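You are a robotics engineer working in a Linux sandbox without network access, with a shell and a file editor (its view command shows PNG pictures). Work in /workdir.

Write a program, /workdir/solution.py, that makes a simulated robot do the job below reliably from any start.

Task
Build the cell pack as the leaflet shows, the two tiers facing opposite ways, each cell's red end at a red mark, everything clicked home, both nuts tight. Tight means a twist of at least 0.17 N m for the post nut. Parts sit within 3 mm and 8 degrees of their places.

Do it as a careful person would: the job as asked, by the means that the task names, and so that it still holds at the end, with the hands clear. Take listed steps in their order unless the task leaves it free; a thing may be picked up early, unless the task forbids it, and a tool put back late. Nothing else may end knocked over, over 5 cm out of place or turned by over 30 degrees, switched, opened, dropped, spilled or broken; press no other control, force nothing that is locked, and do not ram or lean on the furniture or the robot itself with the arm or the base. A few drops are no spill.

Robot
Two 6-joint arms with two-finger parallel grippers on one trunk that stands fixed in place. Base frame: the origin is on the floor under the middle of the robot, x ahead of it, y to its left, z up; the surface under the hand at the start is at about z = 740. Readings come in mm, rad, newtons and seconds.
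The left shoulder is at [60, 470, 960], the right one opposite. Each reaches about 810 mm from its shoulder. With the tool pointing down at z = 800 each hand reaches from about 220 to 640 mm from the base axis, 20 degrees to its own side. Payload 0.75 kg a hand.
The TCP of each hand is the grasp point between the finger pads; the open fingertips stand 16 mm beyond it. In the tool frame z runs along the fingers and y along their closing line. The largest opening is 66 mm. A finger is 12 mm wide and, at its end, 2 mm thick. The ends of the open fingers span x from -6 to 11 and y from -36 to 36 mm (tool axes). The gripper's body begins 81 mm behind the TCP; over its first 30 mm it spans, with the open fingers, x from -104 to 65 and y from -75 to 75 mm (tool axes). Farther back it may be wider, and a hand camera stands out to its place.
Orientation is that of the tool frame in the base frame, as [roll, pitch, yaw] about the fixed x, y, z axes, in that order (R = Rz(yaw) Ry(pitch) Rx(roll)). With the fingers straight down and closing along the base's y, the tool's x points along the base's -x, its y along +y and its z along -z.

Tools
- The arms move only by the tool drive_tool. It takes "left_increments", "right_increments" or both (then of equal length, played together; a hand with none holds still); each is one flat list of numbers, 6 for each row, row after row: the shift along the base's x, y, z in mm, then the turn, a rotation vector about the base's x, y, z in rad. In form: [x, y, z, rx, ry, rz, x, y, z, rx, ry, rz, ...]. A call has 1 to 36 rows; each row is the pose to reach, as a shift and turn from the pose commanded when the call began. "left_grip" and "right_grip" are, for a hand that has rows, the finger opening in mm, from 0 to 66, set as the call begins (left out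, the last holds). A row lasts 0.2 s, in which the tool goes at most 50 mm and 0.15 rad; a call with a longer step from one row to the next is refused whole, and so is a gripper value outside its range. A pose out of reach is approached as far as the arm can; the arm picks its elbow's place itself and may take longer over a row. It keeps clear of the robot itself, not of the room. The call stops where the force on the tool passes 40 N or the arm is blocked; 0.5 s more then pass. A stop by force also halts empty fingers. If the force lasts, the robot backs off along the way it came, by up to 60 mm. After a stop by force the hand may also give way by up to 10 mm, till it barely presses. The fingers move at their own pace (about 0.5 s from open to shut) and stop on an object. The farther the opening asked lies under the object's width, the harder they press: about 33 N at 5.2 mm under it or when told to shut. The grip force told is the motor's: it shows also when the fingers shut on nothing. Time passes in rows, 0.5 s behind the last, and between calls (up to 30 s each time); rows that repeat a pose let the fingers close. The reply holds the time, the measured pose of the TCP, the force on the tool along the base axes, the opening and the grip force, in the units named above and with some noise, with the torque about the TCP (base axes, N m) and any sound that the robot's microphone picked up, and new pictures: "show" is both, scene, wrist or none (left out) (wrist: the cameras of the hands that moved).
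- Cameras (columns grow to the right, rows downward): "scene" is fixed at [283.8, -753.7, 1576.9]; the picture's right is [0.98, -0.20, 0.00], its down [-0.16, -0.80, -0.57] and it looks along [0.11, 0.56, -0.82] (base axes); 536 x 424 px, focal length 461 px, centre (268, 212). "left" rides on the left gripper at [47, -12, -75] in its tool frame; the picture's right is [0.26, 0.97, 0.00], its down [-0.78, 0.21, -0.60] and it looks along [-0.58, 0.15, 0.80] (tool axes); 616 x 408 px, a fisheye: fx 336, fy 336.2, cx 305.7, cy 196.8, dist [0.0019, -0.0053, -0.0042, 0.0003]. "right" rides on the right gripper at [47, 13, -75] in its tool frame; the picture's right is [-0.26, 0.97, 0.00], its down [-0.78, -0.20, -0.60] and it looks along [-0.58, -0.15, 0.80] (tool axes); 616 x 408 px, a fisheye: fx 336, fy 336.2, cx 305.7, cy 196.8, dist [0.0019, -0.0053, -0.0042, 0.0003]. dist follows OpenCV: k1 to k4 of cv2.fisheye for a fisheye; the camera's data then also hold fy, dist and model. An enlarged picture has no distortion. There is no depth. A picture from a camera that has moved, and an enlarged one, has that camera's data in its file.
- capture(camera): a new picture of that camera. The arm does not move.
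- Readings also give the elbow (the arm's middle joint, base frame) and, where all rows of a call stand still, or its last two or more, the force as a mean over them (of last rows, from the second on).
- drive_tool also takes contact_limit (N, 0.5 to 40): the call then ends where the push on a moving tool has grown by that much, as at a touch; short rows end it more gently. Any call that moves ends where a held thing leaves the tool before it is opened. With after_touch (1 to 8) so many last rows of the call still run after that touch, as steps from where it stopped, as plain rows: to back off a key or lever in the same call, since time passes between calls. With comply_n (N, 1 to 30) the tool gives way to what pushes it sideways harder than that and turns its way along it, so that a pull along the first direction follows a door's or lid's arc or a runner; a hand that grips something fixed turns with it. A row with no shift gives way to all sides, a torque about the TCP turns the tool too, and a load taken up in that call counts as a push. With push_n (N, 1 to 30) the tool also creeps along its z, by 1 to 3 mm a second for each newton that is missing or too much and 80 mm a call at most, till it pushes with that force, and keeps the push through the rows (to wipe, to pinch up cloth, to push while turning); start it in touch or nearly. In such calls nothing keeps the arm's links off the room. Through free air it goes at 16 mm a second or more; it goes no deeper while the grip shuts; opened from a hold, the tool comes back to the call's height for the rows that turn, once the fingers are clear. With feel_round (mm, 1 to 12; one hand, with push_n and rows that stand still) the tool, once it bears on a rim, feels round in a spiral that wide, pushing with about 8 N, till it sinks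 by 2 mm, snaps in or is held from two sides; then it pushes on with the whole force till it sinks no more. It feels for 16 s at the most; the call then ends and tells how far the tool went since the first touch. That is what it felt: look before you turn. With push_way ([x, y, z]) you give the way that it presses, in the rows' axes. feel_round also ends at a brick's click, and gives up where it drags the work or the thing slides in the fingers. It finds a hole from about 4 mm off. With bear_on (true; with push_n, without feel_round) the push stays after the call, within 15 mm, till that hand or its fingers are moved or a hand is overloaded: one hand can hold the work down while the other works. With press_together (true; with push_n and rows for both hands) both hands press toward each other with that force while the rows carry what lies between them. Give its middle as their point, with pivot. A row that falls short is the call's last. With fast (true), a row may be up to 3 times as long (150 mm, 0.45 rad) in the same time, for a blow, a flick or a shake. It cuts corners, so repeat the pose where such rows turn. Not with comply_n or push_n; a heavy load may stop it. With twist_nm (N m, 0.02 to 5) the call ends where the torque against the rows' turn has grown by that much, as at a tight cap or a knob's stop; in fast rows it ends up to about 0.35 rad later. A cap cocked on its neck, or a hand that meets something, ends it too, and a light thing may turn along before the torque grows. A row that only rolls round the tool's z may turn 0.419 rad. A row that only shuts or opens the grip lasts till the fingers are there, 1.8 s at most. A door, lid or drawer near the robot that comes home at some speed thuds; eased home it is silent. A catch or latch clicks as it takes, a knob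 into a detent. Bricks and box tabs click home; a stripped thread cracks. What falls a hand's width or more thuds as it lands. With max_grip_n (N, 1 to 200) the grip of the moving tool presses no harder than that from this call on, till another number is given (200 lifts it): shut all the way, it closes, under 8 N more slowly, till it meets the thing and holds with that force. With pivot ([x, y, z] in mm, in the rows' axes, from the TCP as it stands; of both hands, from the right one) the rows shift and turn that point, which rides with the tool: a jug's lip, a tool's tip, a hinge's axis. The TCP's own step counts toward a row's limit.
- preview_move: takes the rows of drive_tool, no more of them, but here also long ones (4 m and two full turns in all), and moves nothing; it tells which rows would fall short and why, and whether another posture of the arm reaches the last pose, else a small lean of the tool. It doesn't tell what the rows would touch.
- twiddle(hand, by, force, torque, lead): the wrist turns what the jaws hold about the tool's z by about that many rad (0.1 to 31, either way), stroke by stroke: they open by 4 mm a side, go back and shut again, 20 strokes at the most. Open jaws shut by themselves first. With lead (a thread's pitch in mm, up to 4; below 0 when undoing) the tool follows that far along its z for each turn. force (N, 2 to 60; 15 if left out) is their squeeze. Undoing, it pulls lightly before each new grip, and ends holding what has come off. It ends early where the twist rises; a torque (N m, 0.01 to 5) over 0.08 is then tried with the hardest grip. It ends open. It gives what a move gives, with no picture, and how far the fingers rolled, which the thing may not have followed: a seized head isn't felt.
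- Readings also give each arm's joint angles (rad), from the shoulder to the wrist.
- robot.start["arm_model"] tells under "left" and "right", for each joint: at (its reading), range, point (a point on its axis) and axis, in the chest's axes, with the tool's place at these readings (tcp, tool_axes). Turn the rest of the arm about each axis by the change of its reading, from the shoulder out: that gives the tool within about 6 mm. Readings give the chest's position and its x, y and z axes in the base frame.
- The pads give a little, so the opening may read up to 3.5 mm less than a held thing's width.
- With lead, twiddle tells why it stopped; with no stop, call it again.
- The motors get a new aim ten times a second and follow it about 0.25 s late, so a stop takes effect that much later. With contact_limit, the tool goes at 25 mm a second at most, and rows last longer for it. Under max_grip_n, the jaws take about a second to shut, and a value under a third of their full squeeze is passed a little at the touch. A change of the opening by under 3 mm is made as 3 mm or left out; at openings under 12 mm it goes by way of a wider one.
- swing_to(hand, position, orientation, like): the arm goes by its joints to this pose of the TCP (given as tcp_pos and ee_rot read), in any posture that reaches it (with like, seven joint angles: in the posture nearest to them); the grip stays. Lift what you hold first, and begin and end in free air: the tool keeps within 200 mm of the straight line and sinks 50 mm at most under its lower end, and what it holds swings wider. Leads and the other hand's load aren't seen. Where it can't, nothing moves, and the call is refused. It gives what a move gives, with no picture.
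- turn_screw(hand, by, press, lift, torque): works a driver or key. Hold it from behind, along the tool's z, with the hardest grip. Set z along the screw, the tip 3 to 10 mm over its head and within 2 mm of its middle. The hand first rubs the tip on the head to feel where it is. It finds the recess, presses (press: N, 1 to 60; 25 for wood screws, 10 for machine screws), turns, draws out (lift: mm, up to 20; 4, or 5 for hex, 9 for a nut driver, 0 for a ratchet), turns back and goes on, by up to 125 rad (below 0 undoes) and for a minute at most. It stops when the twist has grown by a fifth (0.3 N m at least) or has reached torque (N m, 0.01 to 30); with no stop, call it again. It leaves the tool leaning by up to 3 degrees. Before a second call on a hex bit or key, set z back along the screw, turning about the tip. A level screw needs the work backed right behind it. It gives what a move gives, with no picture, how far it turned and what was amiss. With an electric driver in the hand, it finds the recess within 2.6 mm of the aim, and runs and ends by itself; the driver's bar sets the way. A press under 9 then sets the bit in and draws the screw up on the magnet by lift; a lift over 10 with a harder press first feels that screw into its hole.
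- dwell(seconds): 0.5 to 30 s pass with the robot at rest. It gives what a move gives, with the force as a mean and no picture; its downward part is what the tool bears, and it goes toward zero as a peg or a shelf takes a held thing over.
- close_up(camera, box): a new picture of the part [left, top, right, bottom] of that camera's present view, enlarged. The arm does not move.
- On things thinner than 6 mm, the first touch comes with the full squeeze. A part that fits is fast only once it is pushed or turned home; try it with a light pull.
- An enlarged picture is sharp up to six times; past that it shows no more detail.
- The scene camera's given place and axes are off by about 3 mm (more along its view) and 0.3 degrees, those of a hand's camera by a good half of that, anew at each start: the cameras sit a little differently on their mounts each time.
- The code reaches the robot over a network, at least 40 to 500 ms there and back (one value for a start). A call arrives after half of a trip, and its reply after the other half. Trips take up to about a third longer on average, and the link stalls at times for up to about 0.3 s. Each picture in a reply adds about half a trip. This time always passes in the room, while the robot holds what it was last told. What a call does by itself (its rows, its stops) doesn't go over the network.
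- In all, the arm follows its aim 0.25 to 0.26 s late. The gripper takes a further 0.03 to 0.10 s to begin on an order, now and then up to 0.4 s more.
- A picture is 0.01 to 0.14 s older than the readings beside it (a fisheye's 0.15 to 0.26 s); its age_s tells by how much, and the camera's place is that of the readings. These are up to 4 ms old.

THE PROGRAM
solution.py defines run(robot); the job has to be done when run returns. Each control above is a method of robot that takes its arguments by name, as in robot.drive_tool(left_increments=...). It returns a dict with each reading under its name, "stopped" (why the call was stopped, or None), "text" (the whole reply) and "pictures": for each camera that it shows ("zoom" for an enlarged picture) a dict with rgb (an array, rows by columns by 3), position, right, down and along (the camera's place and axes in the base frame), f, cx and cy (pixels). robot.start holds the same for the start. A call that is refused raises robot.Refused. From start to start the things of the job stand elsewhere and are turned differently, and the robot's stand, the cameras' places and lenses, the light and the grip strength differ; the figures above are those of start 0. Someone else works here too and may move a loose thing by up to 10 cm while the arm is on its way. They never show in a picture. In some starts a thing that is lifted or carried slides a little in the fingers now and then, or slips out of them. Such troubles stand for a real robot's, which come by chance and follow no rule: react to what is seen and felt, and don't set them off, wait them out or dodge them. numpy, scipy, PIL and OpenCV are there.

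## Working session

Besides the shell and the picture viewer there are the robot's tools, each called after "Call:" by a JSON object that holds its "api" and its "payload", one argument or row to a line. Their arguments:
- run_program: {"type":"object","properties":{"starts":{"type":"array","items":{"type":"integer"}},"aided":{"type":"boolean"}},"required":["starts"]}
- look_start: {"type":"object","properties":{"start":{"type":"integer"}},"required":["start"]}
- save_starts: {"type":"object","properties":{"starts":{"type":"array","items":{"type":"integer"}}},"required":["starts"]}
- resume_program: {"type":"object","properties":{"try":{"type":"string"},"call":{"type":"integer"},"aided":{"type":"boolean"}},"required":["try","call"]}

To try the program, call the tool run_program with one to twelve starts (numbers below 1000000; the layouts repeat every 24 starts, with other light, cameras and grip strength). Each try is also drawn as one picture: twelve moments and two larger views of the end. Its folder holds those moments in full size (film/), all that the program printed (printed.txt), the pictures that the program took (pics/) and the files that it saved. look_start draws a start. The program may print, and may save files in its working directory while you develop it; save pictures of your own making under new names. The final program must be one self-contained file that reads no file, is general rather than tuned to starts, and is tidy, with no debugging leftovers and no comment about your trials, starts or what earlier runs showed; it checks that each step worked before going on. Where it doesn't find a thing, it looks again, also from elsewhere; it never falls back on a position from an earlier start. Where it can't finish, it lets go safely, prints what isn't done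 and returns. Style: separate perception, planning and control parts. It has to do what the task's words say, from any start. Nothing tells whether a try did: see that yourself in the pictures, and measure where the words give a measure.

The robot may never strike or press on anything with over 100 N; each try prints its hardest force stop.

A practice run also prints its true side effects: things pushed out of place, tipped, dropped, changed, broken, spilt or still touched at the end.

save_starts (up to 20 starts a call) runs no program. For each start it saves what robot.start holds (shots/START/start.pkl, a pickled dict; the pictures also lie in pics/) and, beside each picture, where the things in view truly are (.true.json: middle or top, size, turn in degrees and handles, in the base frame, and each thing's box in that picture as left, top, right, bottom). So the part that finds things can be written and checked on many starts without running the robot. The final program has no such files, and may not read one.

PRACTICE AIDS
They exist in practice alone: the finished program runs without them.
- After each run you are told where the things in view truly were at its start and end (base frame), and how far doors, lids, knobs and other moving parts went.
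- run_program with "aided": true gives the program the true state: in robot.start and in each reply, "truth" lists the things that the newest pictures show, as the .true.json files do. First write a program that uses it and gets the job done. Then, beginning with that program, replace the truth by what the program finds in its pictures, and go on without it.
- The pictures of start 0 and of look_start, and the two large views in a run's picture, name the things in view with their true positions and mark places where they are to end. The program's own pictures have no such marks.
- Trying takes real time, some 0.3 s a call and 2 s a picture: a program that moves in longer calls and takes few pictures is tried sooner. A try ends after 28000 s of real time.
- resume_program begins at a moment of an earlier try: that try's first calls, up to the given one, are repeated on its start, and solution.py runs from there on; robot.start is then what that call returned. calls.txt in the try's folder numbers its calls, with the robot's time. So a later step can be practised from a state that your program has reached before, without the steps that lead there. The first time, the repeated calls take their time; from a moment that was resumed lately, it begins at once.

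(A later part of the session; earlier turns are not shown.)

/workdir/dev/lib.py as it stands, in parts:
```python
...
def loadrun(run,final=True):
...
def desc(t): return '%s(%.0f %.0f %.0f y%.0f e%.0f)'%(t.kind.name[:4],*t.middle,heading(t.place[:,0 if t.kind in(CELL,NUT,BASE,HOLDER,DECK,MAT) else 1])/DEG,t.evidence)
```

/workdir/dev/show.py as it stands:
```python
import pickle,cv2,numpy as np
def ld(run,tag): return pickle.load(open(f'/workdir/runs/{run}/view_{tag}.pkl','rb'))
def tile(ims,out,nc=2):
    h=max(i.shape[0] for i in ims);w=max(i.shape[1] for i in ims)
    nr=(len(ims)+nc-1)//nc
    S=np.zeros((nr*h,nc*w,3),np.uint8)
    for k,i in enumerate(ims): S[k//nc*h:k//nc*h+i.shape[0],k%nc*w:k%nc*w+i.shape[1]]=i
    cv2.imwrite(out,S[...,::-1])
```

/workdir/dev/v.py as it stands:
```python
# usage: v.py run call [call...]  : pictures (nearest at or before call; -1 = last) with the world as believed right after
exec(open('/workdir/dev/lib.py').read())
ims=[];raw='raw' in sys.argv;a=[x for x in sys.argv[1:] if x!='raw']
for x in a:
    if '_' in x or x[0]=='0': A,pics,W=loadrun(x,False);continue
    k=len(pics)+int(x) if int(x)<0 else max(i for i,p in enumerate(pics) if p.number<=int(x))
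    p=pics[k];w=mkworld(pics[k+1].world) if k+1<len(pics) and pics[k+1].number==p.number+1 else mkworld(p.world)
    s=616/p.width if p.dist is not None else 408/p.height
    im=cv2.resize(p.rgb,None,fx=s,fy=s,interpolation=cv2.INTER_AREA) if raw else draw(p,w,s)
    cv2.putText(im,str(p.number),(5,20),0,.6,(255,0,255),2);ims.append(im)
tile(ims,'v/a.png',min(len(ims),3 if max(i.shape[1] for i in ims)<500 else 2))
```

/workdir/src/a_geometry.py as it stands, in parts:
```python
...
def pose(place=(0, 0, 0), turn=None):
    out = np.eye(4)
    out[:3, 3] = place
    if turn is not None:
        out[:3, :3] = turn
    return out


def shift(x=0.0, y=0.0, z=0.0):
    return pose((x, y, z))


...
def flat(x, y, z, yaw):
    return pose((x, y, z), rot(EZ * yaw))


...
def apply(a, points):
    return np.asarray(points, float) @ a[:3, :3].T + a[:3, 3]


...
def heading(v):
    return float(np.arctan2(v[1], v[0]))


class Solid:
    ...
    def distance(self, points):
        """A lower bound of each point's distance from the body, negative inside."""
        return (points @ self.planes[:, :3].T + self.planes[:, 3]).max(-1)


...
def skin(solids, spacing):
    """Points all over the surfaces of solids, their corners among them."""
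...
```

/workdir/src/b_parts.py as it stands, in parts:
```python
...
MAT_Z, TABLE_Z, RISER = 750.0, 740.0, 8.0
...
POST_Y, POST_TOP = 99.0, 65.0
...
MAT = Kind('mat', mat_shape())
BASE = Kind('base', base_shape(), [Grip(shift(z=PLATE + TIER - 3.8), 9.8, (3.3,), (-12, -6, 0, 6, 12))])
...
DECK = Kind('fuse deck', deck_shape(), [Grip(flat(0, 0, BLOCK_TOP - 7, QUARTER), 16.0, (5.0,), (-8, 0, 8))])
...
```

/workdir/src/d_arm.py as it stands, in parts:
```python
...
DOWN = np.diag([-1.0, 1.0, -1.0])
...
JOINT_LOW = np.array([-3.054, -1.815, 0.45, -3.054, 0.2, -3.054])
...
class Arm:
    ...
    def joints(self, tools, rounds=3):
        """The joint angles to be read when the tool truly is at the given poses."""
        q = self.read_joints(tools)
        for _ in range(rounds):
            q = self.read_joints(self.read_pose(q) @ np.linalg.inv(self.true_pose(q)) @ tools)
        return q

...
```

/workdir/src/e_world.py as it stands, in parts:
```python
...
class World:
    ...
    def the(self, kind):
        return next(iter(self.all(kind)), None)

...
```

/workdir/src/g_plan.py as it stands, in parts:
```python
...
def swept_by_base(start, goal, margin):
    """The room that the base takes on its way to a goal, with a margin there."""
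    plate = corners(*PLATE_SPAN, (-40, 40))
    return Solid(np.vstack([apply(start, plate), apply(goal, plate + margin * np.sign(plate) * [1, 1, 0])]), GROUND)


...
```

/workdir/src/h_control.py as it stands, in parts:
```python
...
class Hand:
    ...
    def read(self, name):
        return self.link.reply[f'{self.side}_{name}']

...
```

View /workdir/v/a.png

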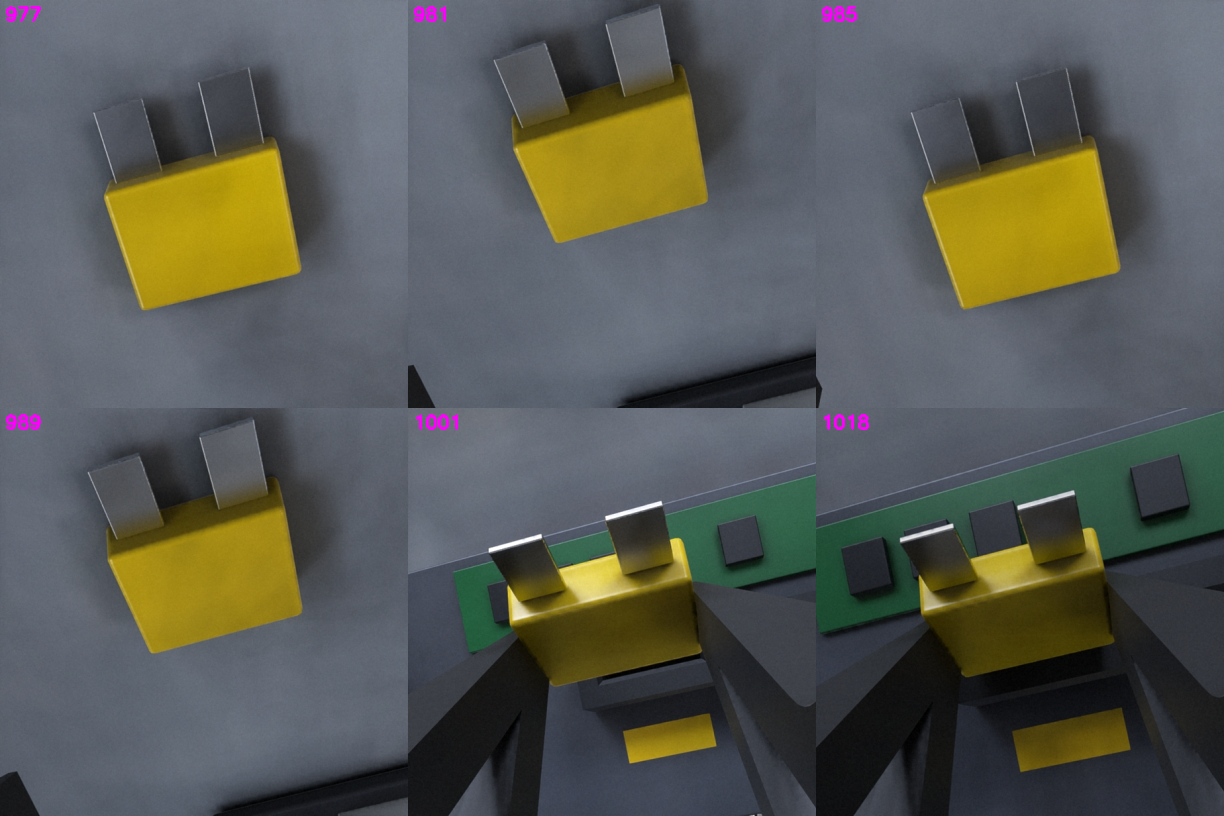

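```bash
cd /workdir; cat src/c_vision.py
```

```text
# =====================================================================================
# Perception: pictures, and fitting the parts' shapes to them
# =====================================================================================

class Picture:
    """One picture with its lens, the best known pose of its `camera`, and the `screens` that hide a part of it."""

    def __init__(self, data):
        self.rgb, self.screens = data['rgb'], []
        self.height, self.width = self.rgb.shape[:2]
        self.focal = np.array([data['f'], data.get('fy', data['f'])], float)
        self.centre = np.array([data['cx'], data['cy']], float) - 0.5
        self.dist = np.array(data['dist']) if data.get('model') == 'fisheye' else None
        axes = np.array([data['right'], data['down'], data['along']]).T
        self.camera = pose(data['position'], Rotation.from_matrix(axes).as_matrix())
        self._channels = None

    def _bent(self, angle):
        return angle * np.polyval(np.r_[self.dist[::-1], 1], angle ** 2)

    def project(self, points):
        """Pixels of points that are given in the camera's frame."""
        if self.dist is None:
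            return points[..., :2] / np.maximum(points[..., 2:], 1e-3) * self.focal + self.centre
        off = np.maximum(np.linalg.norm(points[..., :2], axis=-1, keepdims=True), 1e-9)
        angle = np.minimum(np.arctan2(off, points[..., 2:]), 1.5)
        return points[..., :2] / off * self._bent(angle) * self.focal + self.centre

    def rays(self, pixels):
        """Unit rays through pixels, in the camera's frame."""
        plane = (np.asarray(pixels, float) - self.centre) / self.focal
        if self.dist is None:
            return unit(np.concatenate([plane, np.ones_like(plane[..., :1])], -1))
        bent = np.maximum(np.linalg.norm(plane, axis=-1, keepdims=True), 1e-9)
        angle = bent
        for _ in range(4):
            angle = angle + bent - self._bent(angle)
        return np.concatenate([plane / bent * np.sin(angle), np.cos(angle)], -1)

    def pixels(self, points):
        return self.project(apply(inv(self.camera), points))

    def on_level(self, pixels, z):
        """Where the rays through pixels meet the level z."""
        rays = self.rays(pixels) @ self.camera[:3, :3].T
        return self.camera[:3, 3] + rays * (z - self.camera[2, 3]) / np.minimum(rays[..., 2:], -1e-3)

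    def inside(self, pixels, border=0):
        return ((pixels >= border) & (pixels <= np.array([self.width, self.height]) - 1 - border)).all(-1)

    @property
    def channels(self):
        """Brightness, red against green, and yellow against blue."""
        if self._channels is None:
            self._channels = opponent(cv2.GaussianBlur(self.rgb.astype(np.float32), (0, 0), 0.7))
        return self._channels

    def sample(self, pixels, layers=None):
        flat_pixels = np.ascontiguousarray(pixels.reshape(len(pixels), -1, 2), np.float32)
        values = cv2.remap(self.channels if layers is None else layers, flat_pixels, None, cv2.INTER_LINEAR,
                           borderMode=cv2.BORDER_REPLICATE)
        return values.reshape(pixels.shape[:-1] + (-1,))

    def clear(self, pixels, others=()):
        """Whether pixels lie in the picture, beside the screens and beside other (solids, pose) pairs."""
        bodies = self.screens + [(solids, inv(self.camera) @ place) for solids, place in others]
        return self.inside(pixels) & np.isinf(cast(bodies, self.rays(pixels.reshape(-1, 2)))[0]).reshape(pixels.shape[:-1])

    def scale(self, point):
        """Pixels for each mm at a point."""
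        return self.focal[0] / np.linalg.norm(point - self.camera[:3, 3])

    def silhouette(self, solids, place, margin):
        """A mask of the pixels on a shape or within a margin (mm) of it."""
        mask = np.zeros((self.height, self.width), np.uint8)
        for solid in solids:
            ends = solid.edges[:, :2]
            points = apply(place, np.linspace(ends[:, 0], ends[:, 1], int(solid.radius / 12) + 2).reshape(-1, 3))
            points = points[(points - self.camera[:3, 3]) @ self.camera[:3, 2] > 10]
            if len(points):
                outline = cv2.convexHull(np.clip(self.pixels(points), -2000, 3000).round().astype(np.int32))
                cv2.fillConvexPoly(mask, outline, 1)
                if margin:
                    cv2.polylines(mask, [outline], True, 1, int(2 * margin * self.scale(points.mean(0))) + 1)
        return mask > 0


def opponent(rgb):
    r, g, b = np.moveaxis(np.asarray(rgb, np.float32), -1, 0)
    return np.stack([(r + g + b) / 3, r - g, (r + g) / 2 - b], -1)


def tints(rgb):
    """How red, gold, green and teal each pixel is, from 0 to 1."""
    hue, saturation, value = cv2.split(cv2.cvtColor(np.asarray(rgb, np.float32) / 255, cv2.COLOR_RGB2HSV))
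    saturation, wood = saturation * (1 + ramp(value, 0.93, 1)), 0.25 * ramp(hue, 50, 42) + 0.12 * ramp(hue, 39, 35)
    return ramp(value, 0.1, 0.18)[..., None] * np.stack([
        ramp(np.abs(wrap(hue + 3, 360)), 24, 16) * ramp(saturation, 0.2, 0.4),
        ramp(np.abs(hue - 48), 20, 15) * ramp(saturation - wood, 0.25, 0.4),
        ramp(np.abs(hue - 134), 32, 22) * ramp(saturation, 0.12, 0.3),
        ramp(np.abs(hue - 184), 18, 12) * ramp(saturation, 0.25, 0.42)], -1).astype(np.float32)


def cast(bodies, rays):
    """For rays from the camera: the depth, colour and normal of the nearest of (solids, pose) pairs."""
    depth = np.full(len(rays), np.inf)
    colour = np.tile(np.array(GROUND, float), (len(rays), 1))
    normal = np.zeros((len(rays), 3))
    for solids, place in bodies:
        origin, local = inv(place)[:3, 3], rays @ place[:3, :3]
        for solid in solids:
            towards = solid.middle - origin
            near = np.flatnonzero(towards @ towards - (local @ towards) ** 2 < solid.radius ** 2)
            if len(near):
                far, facing = solid.hit(origin, local[near])
                nearer = far < depth[near]
                chosen = near[nearer]
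                depth[chosen], colour[chosen] = far[nearer], solid.colour
                normal[chosen] = facing[nearer] @ place[:3, :3].T
    return depth, colour, normal


def visible_edges(picture, solids, place, others=(), spacing=7.0):
    """Points on the edges of a shape that show in a picture.

    `place` and the poses in `others` are in the camera's frame. Returns the points (shape's frame),
    the edges' normals in the picture and the change of colour that is expected across them.
    """
    edges = np.concatenate([solid.edges for solid in solids if solid.traced])
    sight = edges[:, 0] - inv(place)[:3, 3]
    front = np.einsum('ij,ikj->ik', sight, edges[:, 2:]) < 0
    sharp = np.einsum('ij,ij->i', edges[:, 2], edges[:, 3]) < 0.5
    edges = edges[(front[:, 0] != front[:, 1]) | (sharp & front[:, 0])]
    ends = apply(place, edges[:, :2])
    length = np.linalg.norm(np.diff(picture.project(ends), axis=1)[:, 0], axis=1)
    counts = np.where((length > 2.5) & (ends[:, :, 2].min(1) > 5), np.clip(length / spacing, 1, 60), 0).astype(int)
    which = np.repeat(np.arange(len(edges)), counts)
    part = (np.arange(len(which)) - np.repeat(np.cumsum(counts) - counts, counts) + 0.5) / counts[which]
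    along = edges[which, 1] - edges[which, 0]
    points = edges[which, 0] + along * part[:, None]
    pixels = picture.project(apply(place, points))
    keep = picture.inside(pixels, 4)
    points, pixels, along = points[keep], pixels[keep], along[keep]
    tangent = unit(picture.project(apply(place, points + 0.1 * unit(along))) - pixels)
    normal = np.stack([-tangent[:, 1], tangent[:, 0]], 1)
    probes = np.concatenate([pixels + side * normal for side in (-0.8, 0.8, -3, 3)])
    depth, colour, facing = (v.reshape((4, len(points)) + v.shape[1:])
                             for v in cast([(solids, place), *others], picture.rays(probes)))
    own = np.linalg.norm(apply(place, points), axis=1)
    change = opponent(colour[1]) - opponent(colour[0])
    distinct = (np.abs(change).sum(1) > 1) | (np.einsum('ij,ij->i', facing[0], facing[1]) < 0.7)
    hidden = (colour == FINGER).all(2).any(0) | (np.maximum(depth[0], depth[1]) < own - 1) \
        | (np.abs(depth[:2] - own).min(0) > 0.012 * own + 1)
    keep = distinct & ~hidden
    return points[keep], normal[keep], change[keep]


def match_edges(picture, pixels, normal, change, reach):
    """How far along its normal each edge point really lies (pixels), and how clearly it shows (0 to 1)."""
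    steps = np.arange(-np.ceil(reach) - 2, np.ceil(reach) + 3)
    tangent = np.stack([normal[:, 1], -normal[:, 0]], 1)
    grid = pixels[:, None, None] + steps[:, None, None] * normal[:, None, None] \
        + np.array([-2, 0, 2])[:, None] * tangent[:, None, None]
    profile = picture.sample(grid).mean(2)
    slope = (profile[:, 2:] - profile[:, :-2]) / 2
    tinted = np.linalg.norm(change[:, 1:], axis=1) > 45
    signed = np.abs(change[:, 0]) > 70
    by_light = np.where(signed[:, None], slope[..., 0] * np.sign(change[:, :1]), np.abs(slope[..., 0]))
    by_light = by_light - np.linalg.norm(slope[..., 1:], axis=-1)
    strength = np.where(tinted[:, None], np.einsum('ijk,ik->ij', slope[..., 1:], unit(change[:, 1:])), by_light)
    left, middle, right = strength[:, :-2], strength[:, 1:-1], strength[:, 2:]
    clarity = np.where((middle >= left) & (middle > right) & (middle > 1.5), middle / (middle + 8), 0)
    best = (clarity * np.exp(-0.7 * (steps[2:-2] / reach) ** 2)).argmax(1)
    left, middle, right, clarity = (v[np.arange(len(best)), best] for v in (left, middle, right, clarity))
    offset = steps[2:-2][best] + 0.5 * (left - right) / np.minimum(left - 2 * middle + right, -1e-6)
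    return np.where(clarity > 0, offset, 0), clarity, tinted


class Fit:
    """A fitted pose, how much of the expected outline was found, and the pose's information matrix."""

    def __init__(self, place, share=0.0, count=0, information=None):
        self.place, self.share, self.count = place, share, count
        self.information = np.zeros((6, 6)) if information is None else information


def fit_shape(pictures, solids, place, spread, others=(), reach=4.0, spacing=7.0, axes=np.eye(3)):
    """Move a shape till its edges lie on those in the pictures.

    `spread` is how far the guess `place` may be off (six standard deviations, along and about `axes`),
    `reach` how far the search for edges begins (mm).
    """
    guess, prior = place, np.kron(np.eye(2), axes) / np.square(spread) @ np.kron(np.eye(2), axes).T
    result = Fit(place)
    for stage in (1.0, 0.7, 0.4, 0.2, 0.1):
        found = []
        for picture in pictures:
            view = inv(picture.camera)
            points, normal, change = visible_edges(picture, solids, view @ place,
                                                   [(s, view @ p) for s, p in others] + picture.screens, spacing)
            if len(points):
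                seen = apply(view @ place, points)
                scale = picture.focal[0] / np.median(np.linalg.norm(seen, axis=1))
                pixels, limit = picture.project(seen), max(2.5, reach * stage * scale)
                offset, clarity, tinted = match_edges(picture, pixels, normal, change, limit)
                found.append((picture, points, normal, (pixels * normal).sum(1) + offset,
                              clarity * np.where(tinted, 1, 0.4), np.where(tinted, 1, 0.4), limit))
        if not found:
            return Fit(guess)
        for inner in range(4):
            matrix, vector, good, total, count = np.zeros((6, 6)), np.zeros(6), 0.0, 0.0, 0
            for picture, points, normal, target, weight, worth, limit in found:
                world = apply(place, points)
                pixels = picture.pixels(world)
                rate = np.stack([((picture.pixels(world + 0.01 * e) - pixels) * normal).sum(1) for e in np.eye(3)], 1)
                rate = np.hstack([rate, np.cross(world - place[:3, 3], rate)]) / 0.01
                miss = target - (pixels * normal).sum(1)
                trust = weight / (1 + (miss / max(0.8, limit / (2 + inner))) ** 2) ** 2 / 4
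                matrix += rate.T @ (rate * trust[:, None])
                vector += rate.T @ (trust * miss)
                close = (np.abs(miss) < 1.5) & (weight > 0)
                good, total, count = good + worth[close].sum(), total + worth.sum(), count + int(close.sum())
            place = nudge(place, np.linalg.solve(matrix + prior, vector + prior @ between(place, guess)))
        result = Fit(place, good / total, count, matrix)
    return result


def search_shape(picture, solids, place, level, size, reach, yaws, step, others=()):
    """Slide and turn a shape on its level till its colours match the picture's best. Returns the match and the pose.

    `size` is half the shape's extent and `reach` how far it may slide (both along x and y). `others` are left out of the picture.
    """
    def grid(half):
        xs, ys = (np.arange(-n, n + 1) * step for n in np.ceil(np.array(half) / step))
        return np.stack(np.broadcast_arrays(xs[:, None] + place[0, 3], ys + place[1, 3], level), -1)

    def looks(rgb, known):
        light = rgb.mean(-1)
        light = (light - np.median(light[known])) / 250 if known.any() else 0 * light
        return (np.dstack([tints(rgb), light]) * known[..., None]).astype(np.float32)

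    def correlate(a, b):
        return sum(cv2.matchTemplate(a[..., k], b[..., k], cv2.TM_CCORR) for k in range(a.shape[2]))

    view, window = inv(picture.camera), grid(size)
    pixels = picture.pixels(grid(np.add(size, reach)))
    known = picture.clear(pixels, others)
    seen = looks(picture.sample(pixels, picture.rgb).astype(np.float32), known)
    energy = correlate((seen ** 2).sum(-1, keepdims=True), np.ones(window.shape[:2] + (1,), np.float32))
    rays, best = unit(apply(view, window).reshape(-1, 3)), (-1.0, place)
    for yaw in yaws:
        turned = nudge(place, np.r_[0, 0, 0, 0, 0, yaw])
        drawn = looks(cast([(solids, view @ turned)], rays)[1].reshape(window.shape), np.ones(window.shape[:2], bool))
        match = correlate(seen, drawn) / np.sqrt((np.maximum(energy, 0) + 0.3 * (drawn ** 2).sum()) * (drawn ** 2).sum() + 1e-6)
        at = np.unravel_index(match.argmax(), match.shape)
        if match[at] > best[0]:
            best = float(match[at]), shift(*((at - (np.array(match.shape) - 1) / 2) * step)) @ turned
    return best


def crisp_edges(picture):
    """For each pixel the slope of the logarithm of its warm light, at a fine scale and at a coarse one."""
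    light = np.log(picture.rgb.astype(np.float32) @ np.float32([0.65, 0.35, 0]) + 20)
    return np.dstack([cv2.GaussianBlur(light, (0, 0), blur) for blur in (0.8, 2.4)])


def edge_field(picture, shown, grid):
    """On a level grid, how crisp an edge the picture has and its doubled angle, as a vector; and how well each point shows."""
    pixels = picture.pixels(grid)
    known = picture.inside(pixels, 4) & (picture.sample(pixels, shown.astype(np.float32))[..., 0] > 0.99)
    down, across = np.gradient(picture.sample(pixels, crisp_edges(picture)), axis=(0, 1))
    fine, coarse = np.moveaxis(down ** 2 + across ** 2, -1, 0)
    noise = 6 * np.median(fine[known]) if known.any() else 1.0
    crisp = np.maximum(fine - coarse, 0) / (fine + noise) / (fine + 1e-12)
    field = np.dstack([down[..., 0] ** 2 - across[..., 0] ** 2, 2 * down[..., 0] * across[..., 0]]) * crisp[..., None]
    worth = known * ramp(np.linalg.norm(grid - picture.camera[:3, 3], axis=-1), 450, 250)
    return (field * worth[..., None]).astype(np.float32), worth.astype(np.float32)


def haze_field(picture, grounds, grid):
    """On a level grid, how much bluer a picture is than the bare `grounds` (masks) are; and how well each point shows."""
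    pixels = picture.pixels(grid)
    rgb = picture.sample(pixels, cv2.blur(picture.rgb, (3, 3))) + 5.0
    blue, haze, known = np.log(rgb[..., 2] / rgb[..., 0]), np.zeros(grid.shape[:2]), np.zeros(grid.shape[:2])
    worth = picture.inside(pixels, 4) * ramp(np.linalg.norm(grid - picture.camera[:3, 3], axis=-1), 450, 250)
    for ground in grounds:
        over = (picture.sample(pixels, ground.astype(np.float32))[..., 0] > 0.99) & (worth > 0)
        if over.sum() > 400:
            haze[over], known[over] = np.clip(blue[over] - np.median(blue[over]), -0.05, 0.12), worth[over]
    return (haze * known)[..., None].astype(np.float32), known.astype(np.float32)


def rectangle_template(sizes, yaw, step):
    """The edge field of a rectangle, and its haze against its surroundings."""
    half = int((np.hypot(*sizes) / 2 + 14) / step)
    points = np.stack(np.mgrid[-half:half + 1, -half:half + 1], -1) * step @ turns(2, yaw)[:2, :2]
    beyond = np.abs(points) - np.array(sizes) / 2 + 0.5
    sides = np.exp(-(beyond / 1.5) ** 2) * (beyond[..., ::-1] < 0)
    sides /= np.sqrt(sides.sum((0, 1)))
    weight = (sides[..., 0] - sides[..., 1]) / sides.sum()
    inside, outside = beyond.max(-1) < 0, np.abs(beyond.max(-1) - 10) < 4
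    haze = 3 * (inside / inside.sum() - 0.7 * outside / outside.sum())
    return np.dstack([weight * np.cos(2 * yaw), weight * np.sin(2 * yaw), haze]).astype(np.float32)
```

```bash
cd /workdir; cat > /tmp/t1.py <<'E'
exec(open('/workdir/dev/lib.py').read())
for r in ('042_start11','042_start12'):
    A,pics,W=loadrun(r);arms=list(A.values())
    base, mat, deck = (W.the(kind) for kind in (BASE, MAT, DECK))
    print(desc(base),desc(mat),desc(deck))
    fixed = np.vstack([apply(mat.place, skin(MAT.shape[2:], 4.0)), apply(deck.place @ shift(y=8), DECK.skin)])
    for x in (490,500,510,520):
        goal=flat(x,0,MAT_Z,heading(mat.place[:,0]))
        tools = [pose(apply(goal, (0, arm.sign * POST_Y, POST_TOP + 15)), DOWN) for arm in arms]
        slack = min(arm.joints(tool, 1)[2] - JOINT_LOW[2] for arm, tool in zip(arms, tools))
        d=swept_by_base(base.place, goal, 0).distance(fixed);print(x,slack,d.min(),fixed[d.argmin()])
E
python3 /tmp/t1.py; grep -n "def distance" -A6 src/a_geometry.py; grep -B8 -A3 "refused" runs/042_start1/log.txt | cut -c1-200; awk '/checkpoint green fuse/{f=1} f' runs/042_start10/log.txt | grep -v "open side\|unsteady" | cut -c1-170 | sed -n 1,75p
```

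```text
base(506 8 758 y0 e0) mat(527 -78 745 y-0 e0) fuse(569 -349 760 y-0 e0)
490 0.4212282571350722 -15.352462068506554 [450.28  86.88 750.  ]
500 0.3395285188123149 -5.352648410832103 [450.28  86.88 750.  ]
510 0.24367888882751293 -0.5432640836221481 [450.51 124.88 753.7 ]
520 0.12272489537482417 -0.5432640836221481 [450.51 124.88 753.7 ]
base(518 6 758 y0 e0) mat(539 -103 745 y-0 e0) fuse(583 -374 760 y-0 e0)
490 0.4171209833834148 -27.810655556717336 [462.23  61.74 750.  ]
500 0.3361140503709265 -17.81065604820435 [462.24  99.74 750.  ]
510 0.24129821759145836 -7.810656539691308 [462.24  99.74 750.  ]
520 0.12225219462343934 -0.6051284737921492 [462.25 121.54 753.7 ]
108:    def distance(self, points):
109-        """A lower bound of each point's distance from the body, negative inside."""
110-        return (points @ self.planes[:, :3].T + self.planes[:, 3]).max(-1)
111-
112-
113-def moved(solids, place):
114-    return [Solid(apply(place, solid.points), solid.colour, solid.traced) for solid in solids]
 1632 c913   seated nut 0.70 146 [ 0.08 -0.26  1.1   0.53  0.17  0.  ]
 1645 c924   twist 0.27 idle 0.04
 1649 c927 == checkpoint right nut
 1649 c927 !! survey 0 380
 1735 c969   surveyed 13 22
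 1735 c969 approach l yell(313 115 752 y164 e28) cost 2.45 tilts 43 45 w 28.80 40.80 to yellow fuse
 1744 c974   measure yellow fuse 0.97 167 [-1.18 -3.54 -2.45 -2.89  0.23 -0.19]
 1744 c974   seen [ -2.02  -0.58  -2.84  -0.82 -23.58  -0.89] ok
 1744 c974 FAILED drive_tool was refused: row 1 steps farther than a row can; nothing moved
 1744 c974   grasp miss [ 9.57  0.93 36.63  1.08 23.54  0.69] gap 65.70 0.10
 1756 c980   pack True [-0.3  -2.34  0.73 -0.21 -0.14 -0.19] [463.85  19.12 751.08]
 1756 c980 approach l yell(311 114 751 y162 e29) cost 4.63 tilts 37 53 w 28.80 40.80 to yellow fuse
 1588 c1003 == checkpoint green fuse
 1588 c1003 approach r cove(326 65 762 y113 e0) cost 6.63 tilts 54 45 w 40.20 52.20 to [ 486.  -123.9  790. ]
 1607 c1010   measure cover 0.54 73 [ -6.21 -47.84  11.75 -13.83 -15.02   2.69]
 1607 c1010   seen [ -6.21 -47.84  11.75 -13.83 -15.02   2.69] REPLAN
 1607 c1010 approach r cove(323 14 773 y114 e0) cost 4.76 tilts 50 30 w 40.20 52.20 to [318.   56.1 780. ]
 1620 c1016   measure cover 0.21 65 [  3.34  -5.09   1.51  -4.23  -0.86 -35.95]
 1620 c1016 !! clarify cove(323 14 773 y114 e0)
 1635 c1023   measure cover 0.20 69 [ -1.63  -1.52  -8.02  18.99   0.07 -20.42]
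 1645 c1028   measure cover 0.31 87 [ 13.4   -7.88  -7.45  -2.85  26.54 -36.2 ]
 1652 c1032   measure cover 0.17 56 [16.21 -7.71 -7.81 20.11  1.5  -0.12]
 1652 c1032 !! look_for cove(323 14 773 y114 e0)
 1672 c1041   covers ['0.49(329 66 750)', '0.35(328 60 760)', '0.32(316 78 780)', '0.16(317 140 780)']
 1679 c1045   measure cover 0.81 196 [-0.02  1.16  1.92  2.53 -9.42 -0.23]
 1686 c1049   measure cover 0.88 173 [ 0.51  0.35  1.14 -3.33 -1.88 -0.18]
 1686 c1049   seen [0. 0. 0. 0. 0. 0.] REPLAN
 1686 c1049 approach r cove(329 68 757 y113 e0) cost 4.15 tilts 20 68 w 40.20 52.20 to [ 486.  -123.9  790. ]
 1698 c1055   measure cover 0.80 151 [ 0.44 -1.18 -0.75 -0.98 -0.76 -1.3 ]
 1698 c1055   seen [ 0.44 -1.18 -0.75 -0.98 -0.76 -1.3 ] ok
 1702 c1057   grasp miss [-0.55 -0.66 -1.44 -0.15  0.18  0.03] gap 39.60 12.50
 1712 c1063   held 0.77 108 [ 0.18  0.08 -0.16 -0.59 -0.21  0.23]
 1716 c1065   sink 12.21 [-0.58 -0.41 -4.41] F [-5.0, -5.8, 10.5]
 1717 c1066   let go cover 39.60
 1718 c1067   released cove(486 -146 792 y127 e0) in pack [  24.69 -142.75   41.96   89.63   -0.45    0.23] gap 51.60
 1720 c1069 approach r cove(486 -146 792 y127 e0) cost 2.08 tilts 52 37 w 20.00 32.00 to cover
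 1732 c1074   measure cover 0.68 110 [-2.47  0.57  1.25 -3.33  1.23  2.38]
 1732 c1074   seen [-2.47  0.57  1.25 -3.33  1.23  2.38] ok
 1738 c1076   grasp miss [ 0.57  0.29 -0.7  -0.03 -0.04  0.1 ] gap 20.00 12.20
 1752 c1084   held 0.68 47 [4.16 0.42 6.4  0.38 2.03 0.58]
 1753 c1085   pack True [ 1.04  1.09  0.33  0.05 -0.16  0.15] [461.69  18.14 750.09]
 1756 c1089   held 0.66 44 [ 0.42 -0.07  0.08 -0.39  1.87  0.64]
 1758 c1090   pack True [-0.08  0.04 -0.25 -0.01 -0.02  0.01] [461.61  18.18 749.85]
 1766 c1098   align 1.37 -> 0.47 in 8, above 9.5
 1768 c1099   sink 16.52 [ -2.29  -2.99 -16.06] F [-10.8, -9.7, 1.7]
 1770 c1102   held 0.73 50 [ 1.15  0.17  2.83 -0.34 -1.35  0.47]
 1770 c1102   enter cover 0.00 [2.02 4.17] 
 1770 c1102   let go cover 20.00
 1772 c1103   released cove(463 20 831 y90 e0) in pack [ 1.78  1.99 60.69  1.62  0.23 -0.12] gap 32.00
 1785 c1110   pack True [ 0.   -0.82  0.62 -0.08  0.22 -0.01] [461.61  17.36 750.47]
 1788 c1112   align 1.84 -> 0.87 in 1, above 12.9
 1790 c1113   sink 14.91 [ 1.97  0.39 -0.75] F [-8.7, 11.9, 9.9]
 1796 c1117 STOPPED drive_tool stopped in row 5 (left hand): the force on the tool passed its limit at 40 N (the readings are from after the 
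 1798 c1118   press 21 [ 0.59 -2.99 16.9 ] from [ 3.92 -0.63 14.16] tilt15 [ 1. -1.  3.]
 1806 c1125   pack True [-0.79  0.21  0.79  0.12 -0.34  0.38] [460.83  17.57 751.25]
 1806 c1126   seated cover 0.47 93 [ 0.02 -0.02  1.74  0.17  0.02 -0.03]
 1812 c1130   pack True [ 0.02  0.65 -0.17  0.17  0.5  -0.37] [460.85  18.22 751.09]
 1812 c1131   seated cover 0.14 28 [-0.03  0.04 11.16 -0.08  0.14  0.01]
 1820 c1135   pack True [-0.25 -0.94 -0.51 -0.29 -0.21 -0.05] [460.6   17.28 750.58]
 1820 c1136   seated cover 0.41 82 [ 0.03 -0.01  2.23  0.08  0.03 -0.03]
 1820 c1136 FAILED the cover does not sit in its place
 1828 c1142   pack True [-0.49  0.   -0.19  0.2  -0.44 -0.25] [460.11  17.28 750.4 ]
 1828 c1142 approach l cove(461 17 835 y90 e0) cost 0.21 tilts 15 15 w 20.00 32.00 to cover
 1834 c1146   measure cover 0.87 128 [ 3.51 -1.07  9.77 -6.7   4.68 -0.08]
 1834 c1146   seen [ 3.51 -1.07  9.77 -6.7   4.68 -0.08] ok
 1840 c1148   grasp miss [-0.1  -0.29 -2.06 -0.18  0.15 -0.14] gap 20.00 15.80
 1846 c1155   held 0.75 61 [-4.09  0.13 -0.67 -0.1  -9.33  0.71]
 1848 c1156   pack True [ 0.62  0.19 -0.44 -0.    0.35  0.22] [460.73  17.47 749.96]
 1851 c1159   held 0.73 58 [-0.23  0.02  0.07  0.06 -0.48  0.06]
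 1852 c1160   pack True [0.25 0.23 0.27 0.01 0.03 0.04] [460.98  17.69 750.22]
 1855 c1162   align 1.30 -> 0.27 in 2, above 12.2
 1857 c1163   sink 19.18 [ -1.45  -0.35 -10.45] F [0.8, -2.0, 8.1]
 1860 c1165   press 3 [-0.57 -1.01 -3.82] from [ 0.56 -2.29  6.73] tilt25 [ 6. -7.  5.]
 1862 c1168   held 0.80 78 [ 1.37 -0.61  0.15  1.44 -1.76  0.24]
 1862 c1168   enter cover 0.00 [1.7  3.43] 
 1862 c1168   let go cover 20.00
 1864 c1169   released cove(461 14 830 y91 e0) in pack [ 0.73 -2.8  60.17  1.31 -1.58  0.23] gap 32.00
 1869 c1174   pack True [-0.34 -0.24 -0.13 -0.05  0.17 -0.01] [460.64  17.45 750.1 ]
 1872 c1175   align 0.90 -> 0.90 in 0, above 3.7
 1873 c1176   sink 5.74 [ 0.33  0.07 -3.2 ] F [3.8, -3.4, 7.0]
 1879 c1180   text ['heard: snap']
 1881 c1181   press 21 [-0.34  0.63  1.51] from [0.21 0.26 2.54] tilt15 [-3.  4. 17.]
 1883 c1183 == checkpoint cover
 1883 c1183 approach l plug(320 -19 745 y151 e15) cost 3.60 tilts 24 67 w 16.60 28.60 to plug
 1893 c1188   measure plug 0.93 178 [0.25 0.8  0.97 1.09 1.05 0.05]
 1893 c1188   seen [ 0.19  0.7   0.76  2.82 -0.41 -0.34] ok
 1898 c1191   grasp miss [ 0.05  0.66 -0.68  0.14 -0.03  0.18] gap 16.00 33.00
```

```bash
cd /workdir; awk '/checkpoint green fuse/{f=1} /checkpoint cover/{f=0} f' runs/042_start1/log.txt | grep -v "open side\|unsteady\|pack True" | cut -c1-150; python3 dev/v.py 042_start10 1074 1084 1089 1102 1146 1168
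```

```text
 1866 c1052 == checkpoint green fuse
 1866 c1052 approach r cove(294 -336 751 y90 e0) cost 3.65 tilts 44 45 w 40.20 52.20 to [ 482.1 -144.   790. ]
 1881 c1058   measure cover 0.85 166 [ 0.66  1.31 -1.01 -3.11 -0.78 -0.33]
 1881 c1058   seen [ 0.66  1.31 -1.01 -3.11 -0.78 -0.33] ok
 1885 c1060   grasp miss [ 0.38  0.18 -1.04  0.21 -0.14  0.41] gap 39.70 12.30
 1899 c1067   held 0.73 91 [-0.1  -0.35 -0.36 -0.05  3.54 -0.04]
 1904 c1069   sink 11.65 [-1.38 -0.67 -7.26] F [-6.1, -3.0, 8.1]
 1905 c1070   let go cover 39.70
 1906 c1071   released cove(460 -145 788 y24 e0) in pack [  21.27 -163.11   37.86   69.02  -67.83  -68.33] gap 51.80
 1908 c1073 approach r cove(460 -145 788 y24 e0) cost 2.08 tilts 52 38 w 20.00 32.00 to cover
 1916 c1077   measure cover 0.94 88 [-0.45 -0.09  0.06 -0.98 -1.01 -0.34]
 1916 c1077   seen [-0.45 -0.09  0.06 -0.98 -1.01 -0.34] ok
 1921 c1079   grasp miss [ 0.12  1.72 -1.14  0.    0.04  0.19] gap 20.50 12.70
 1934 c1086   held 0.73 42 [-2.02 -0.17 -0.35 -0.96  1.11  0.19]
 1938 c1090   held 0.75 42 [-0.01  0.11  0.03 -0.17 -0.02  0.01]
 1945 c1095   align 1.23 -> 0.14 in 4, above 11.2
 1947 c1096   sink 18.24 [ -1.63  -2.15 -14.75] F [-13.1, -12.2, 3.6]
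 1950 c1098   press 3 [-0.1  -1.77 -2.28] from [ 0.2  -0.62  1.49] tilt39 [5. 2. 7.]
 1953 c1101   held 0.57 43 [-4.83 -0.45  4.07 -0.09 -8.34  1.05]
 1953 c1101   enter cover 0.00 [ 0.21 11.37] !!
 1958 c1105   held 0.75 58 [-0.61 -0.07 -0.21  0.27 -1.05 -0.56]
 1962 c1109   held 0.71 59 [-0.06 -0.06 -0.04  0.12 -0.04 -0.03]
 1970 c1115   align 2.60 -> 0.20 in 5, above 13.4
 1973 c1116   sink 20.41 [ -1.53  -2.03 -15.22] F [-8.8, -7.5, 5.1]
 1976 c1118   press 3 [ 0.86 -2.16 -2.81] from [0.37 0.06 3.19] tilt29 [4. 2. 6.]
 1978 c1121   held 0.78 51 [ -5.57   0.13   2.77  -0.96 -10.27  -0.14]
 1978 c1121   enter cover 1.20 [-1.75 12.2 ] !!
 1983 c1125   held 0.80 49 [-1.22  0.38  3.02  0.76 -5.14  0.19]
 1992 c1133   held 0.62 41 [ 1.05 -0.46  7.57 -0.81  0.12  0.58]
 2006 c1143   align 2.27 -> 8.46 in 8, above -1.1
 2007 c1144   sink 5.88 [-0.32 -0.08 -2.67] F [6.7, 7.1, 6.5]
 2010 c1146   press 3 [-2.53 -2.85 -4.52] from [-5.67 -6.52  1.21] tilt14 [5. 4. 5.]
 2012 c1149   held 0.67 39 [ 0.29 -0.44  3.68 -0.79  0.62  1.05]
 2012 c1149   enter cover 2.40 [-2.9  -3.97] 
 2012 c1149   let go cover 20.10
 2014 c1150   released cove(466 21 824 y88 e0) in pack [ 0.82  1.09 54.17 -0.8   1.01 -0.78] gap 31.90
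 2033 c1159   align 2.30 -> 0.66 in 1, above 8.4
 2035 c1160   sink 10.44 [ 0.35 -0.19 -1.26] F [-9.5, 11.9, 7.2]
 2045 c1166 STOPPED drive_tool stopped in row 4 (left hand): the force on the tool passed its limit at 40 N (the readings are from after the 
 2047 c1167   press 31 [ 0.04  0.58 11.14] from [ 0.97 -0.77  9.18] tilt15 [-11.  15.  -2.]
 2054 c1174   seated cover 0.50 70 [ 0.03  0.    5.53 -1.44  0.02  0.22]
 2063 c1178   align 1.13 -> 1.13 in 0, above 8.9
 2065 c1179   sink 10.93 [ 0.59 -0.13 -0.03] F [-14.3, 15.8, 7.2]
 2068 c1181 STOPPED drive_tool stopped in row 5 (left hand): the force on the tool passed its limit at 40 N (the readings are from after the 
 2069 c1182   press 21 [ 1.86 -2.41 17.14] from [ 0.57 -1.   10.9 ] tilt8 [-14.  15.  -2.]
 2078 c1189   seated cover 0.14 24 [ 0.02 -0.02  4.8  -0.05 -0.04  0.02]
 2085 c1194   seated cover 0.22 42 [ 0.01  0.    5.99 -0.02 -0.02  0.04]
 2093 c1199   seated cover 0.23 41 [ 0.    0.02  4.35  0.44 -0.1  -0.06]
 2093 c1199 FAILED the cover does not sit in its place
 2102 c1205 approach l cove(464 19 836 y89 e0) cost 0.21 tilts 15 15 w 20.00 32.00 to cover
 2109 c1209   measure cover 0.84 110 [-1.9   0.63 -3.52  5.36  0.77  0.81]
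 2109 c1209   seen [-1.9   0.63 -3.52  5.36  0.77  0.81] ok
 2118 c1215   grasp miss [-0.13  1.76 -2.89  0.18  0.1  -0.08] gap 20.80 12.60
 2126 c1222   held 0.71 57 [-1.03  0.77  7.5   1.36 -3.42  0.4 ]
 2132 c1228   held 0.71 64 [-0.69  0.43  3.7   0.62 -1.3   0.48]
 2144 c1237   align 1.95 -> 0.49 in 8, above 4.6
 2146 c1238   sink 11.60 [ -1.2    1.01 -11.65] F [-6.5, 5.3, 1.4]
 2148 c1241   held 0.76 63 [-0.06 -0.04 -0.02 -0.21 -0.01 -0.02]
 2148 c1241   enter cover 0.00 [3.62 3.49] 
 2148 c1241   let go cover 20.10
 2150 c1242   released cove(465 20 832 y88 e0) in pack [ 0.89  0.39 61.15 -0.09 -0.19 -0.14] gap 32.20
 2164 c1253   align 2.86 -> 1.49 in 8, above 10.2
 2166 c1254   sink 12.20 [-0.27  0.57 -9.73] F [-12.1, 12.8, 1.7]
 2174 c1259   text ['heard: snap']
 2176 c1260   press 26 [0.08 0.36 1.32] from [ 1.52 -2.09  2.47] tilt15 [ 12. -13.  28.]
```

View /workdir/v/a.png

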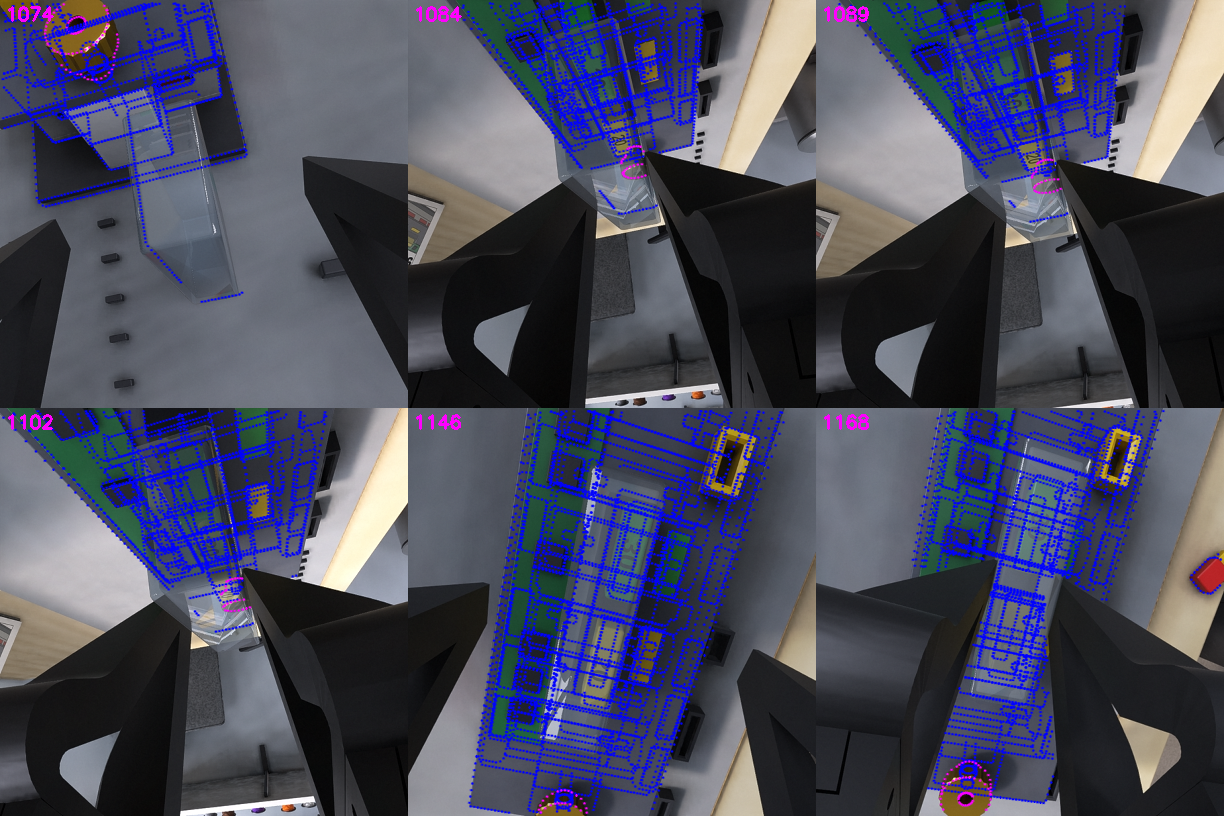

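```bash
cd /workdir; for f in runs/03[6-9]*/log.txt runs/04*/log.txt; do awk -v f=$f '/approach . cove.*to cover/{match($0,/tilts [0-9]+ [0-9]+/);t=substr($0,RSTART,RLENGTH);n=0;on=1;printf "\n%s %s: ",substr(f,6,12),t} on&&/held /{printf "h%s ",$4} on&&/enter cover/{printf "E%s%s ",$0~/!!/?"!":"",""} on&&/ press /{printf "p%s ",$4} on&&/snap/{printf "SNAP "} on&&/FAILED/{printf "FAIL "} /checkpoint cover/{on=0}' $f; done; echo
```

```text
037_start9/l tilts 30 60: h0.89 h0.89 p6 p10 p14 p18 
038_start9/l tilts 30 60: h0.92 h0.87 p6 E h0.92 h0.87 p6 E h0.89 h0.88 p6 E h0.91 h0.88 p6 E h0.85 h0.78 p6 E p13 p17 SNAP p21 
040_start19/ tilts 30 60: h0.96 h0.89 p6 E p13 p17 p21 p25 p29 p13 p17 p21 p25 p29 FAIL p13 p17 p21 p25 p29 p13 p17 p21 p25 p29 FAIL 
040_start19/ tilts 23 23: 
040_start19/ tilts 31 23: FAIL 
040_start19/ tilts 32 22: FAIL 
040_start19/ tilts 35 22: FAIL 
040_start19/ tilts 35 22: FAIL 
041_start0/l tilts 52 38: h0.76 h0.93 p7 h0.88 E SNAP p26 
041_start19/ tilts 46 45: h0.78 h0.77 h0.61 E SNAP p17 
041_start2/l tilts 23 23: h0.77 h0.81 p7 hdrive_tool h0.73 E p30 FAIL 
041_start2/l tilts 22 22: 
041_start2/l tilts 40 45: h0.78 h0.81 h0.93 E SNAP p12 
041_start4/l tilts 52 38: h0.70 h0.79 h0.87 E SNAP p12 
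042_start1/l tilts 52 38: h0.73 h0.75 p3 h0.57 E! h0.75 h0.71 p3 h0.78 E! h0.80 h0.62 p3 h0.67 E p31 p21 FAIL 
042_start1/l tilts 15 15: h0.71 h0.71 h0.76 E SNAP p26 
042_start10/ tilts 52 37: h0.68 h0.66 h0.73 E p21 FAIL 
042_start10/ tilts 15 15: h0.75 h0.73 p3 h0.80 E SNAP p21 
042_start14/ tilts 52 37: h0.76 h0.91 p3 h0.98 E SNAP p21 
042_start8/l tilts 44 45: h0.89 h0.97 p3 h0.88 E SNAP p16 
```

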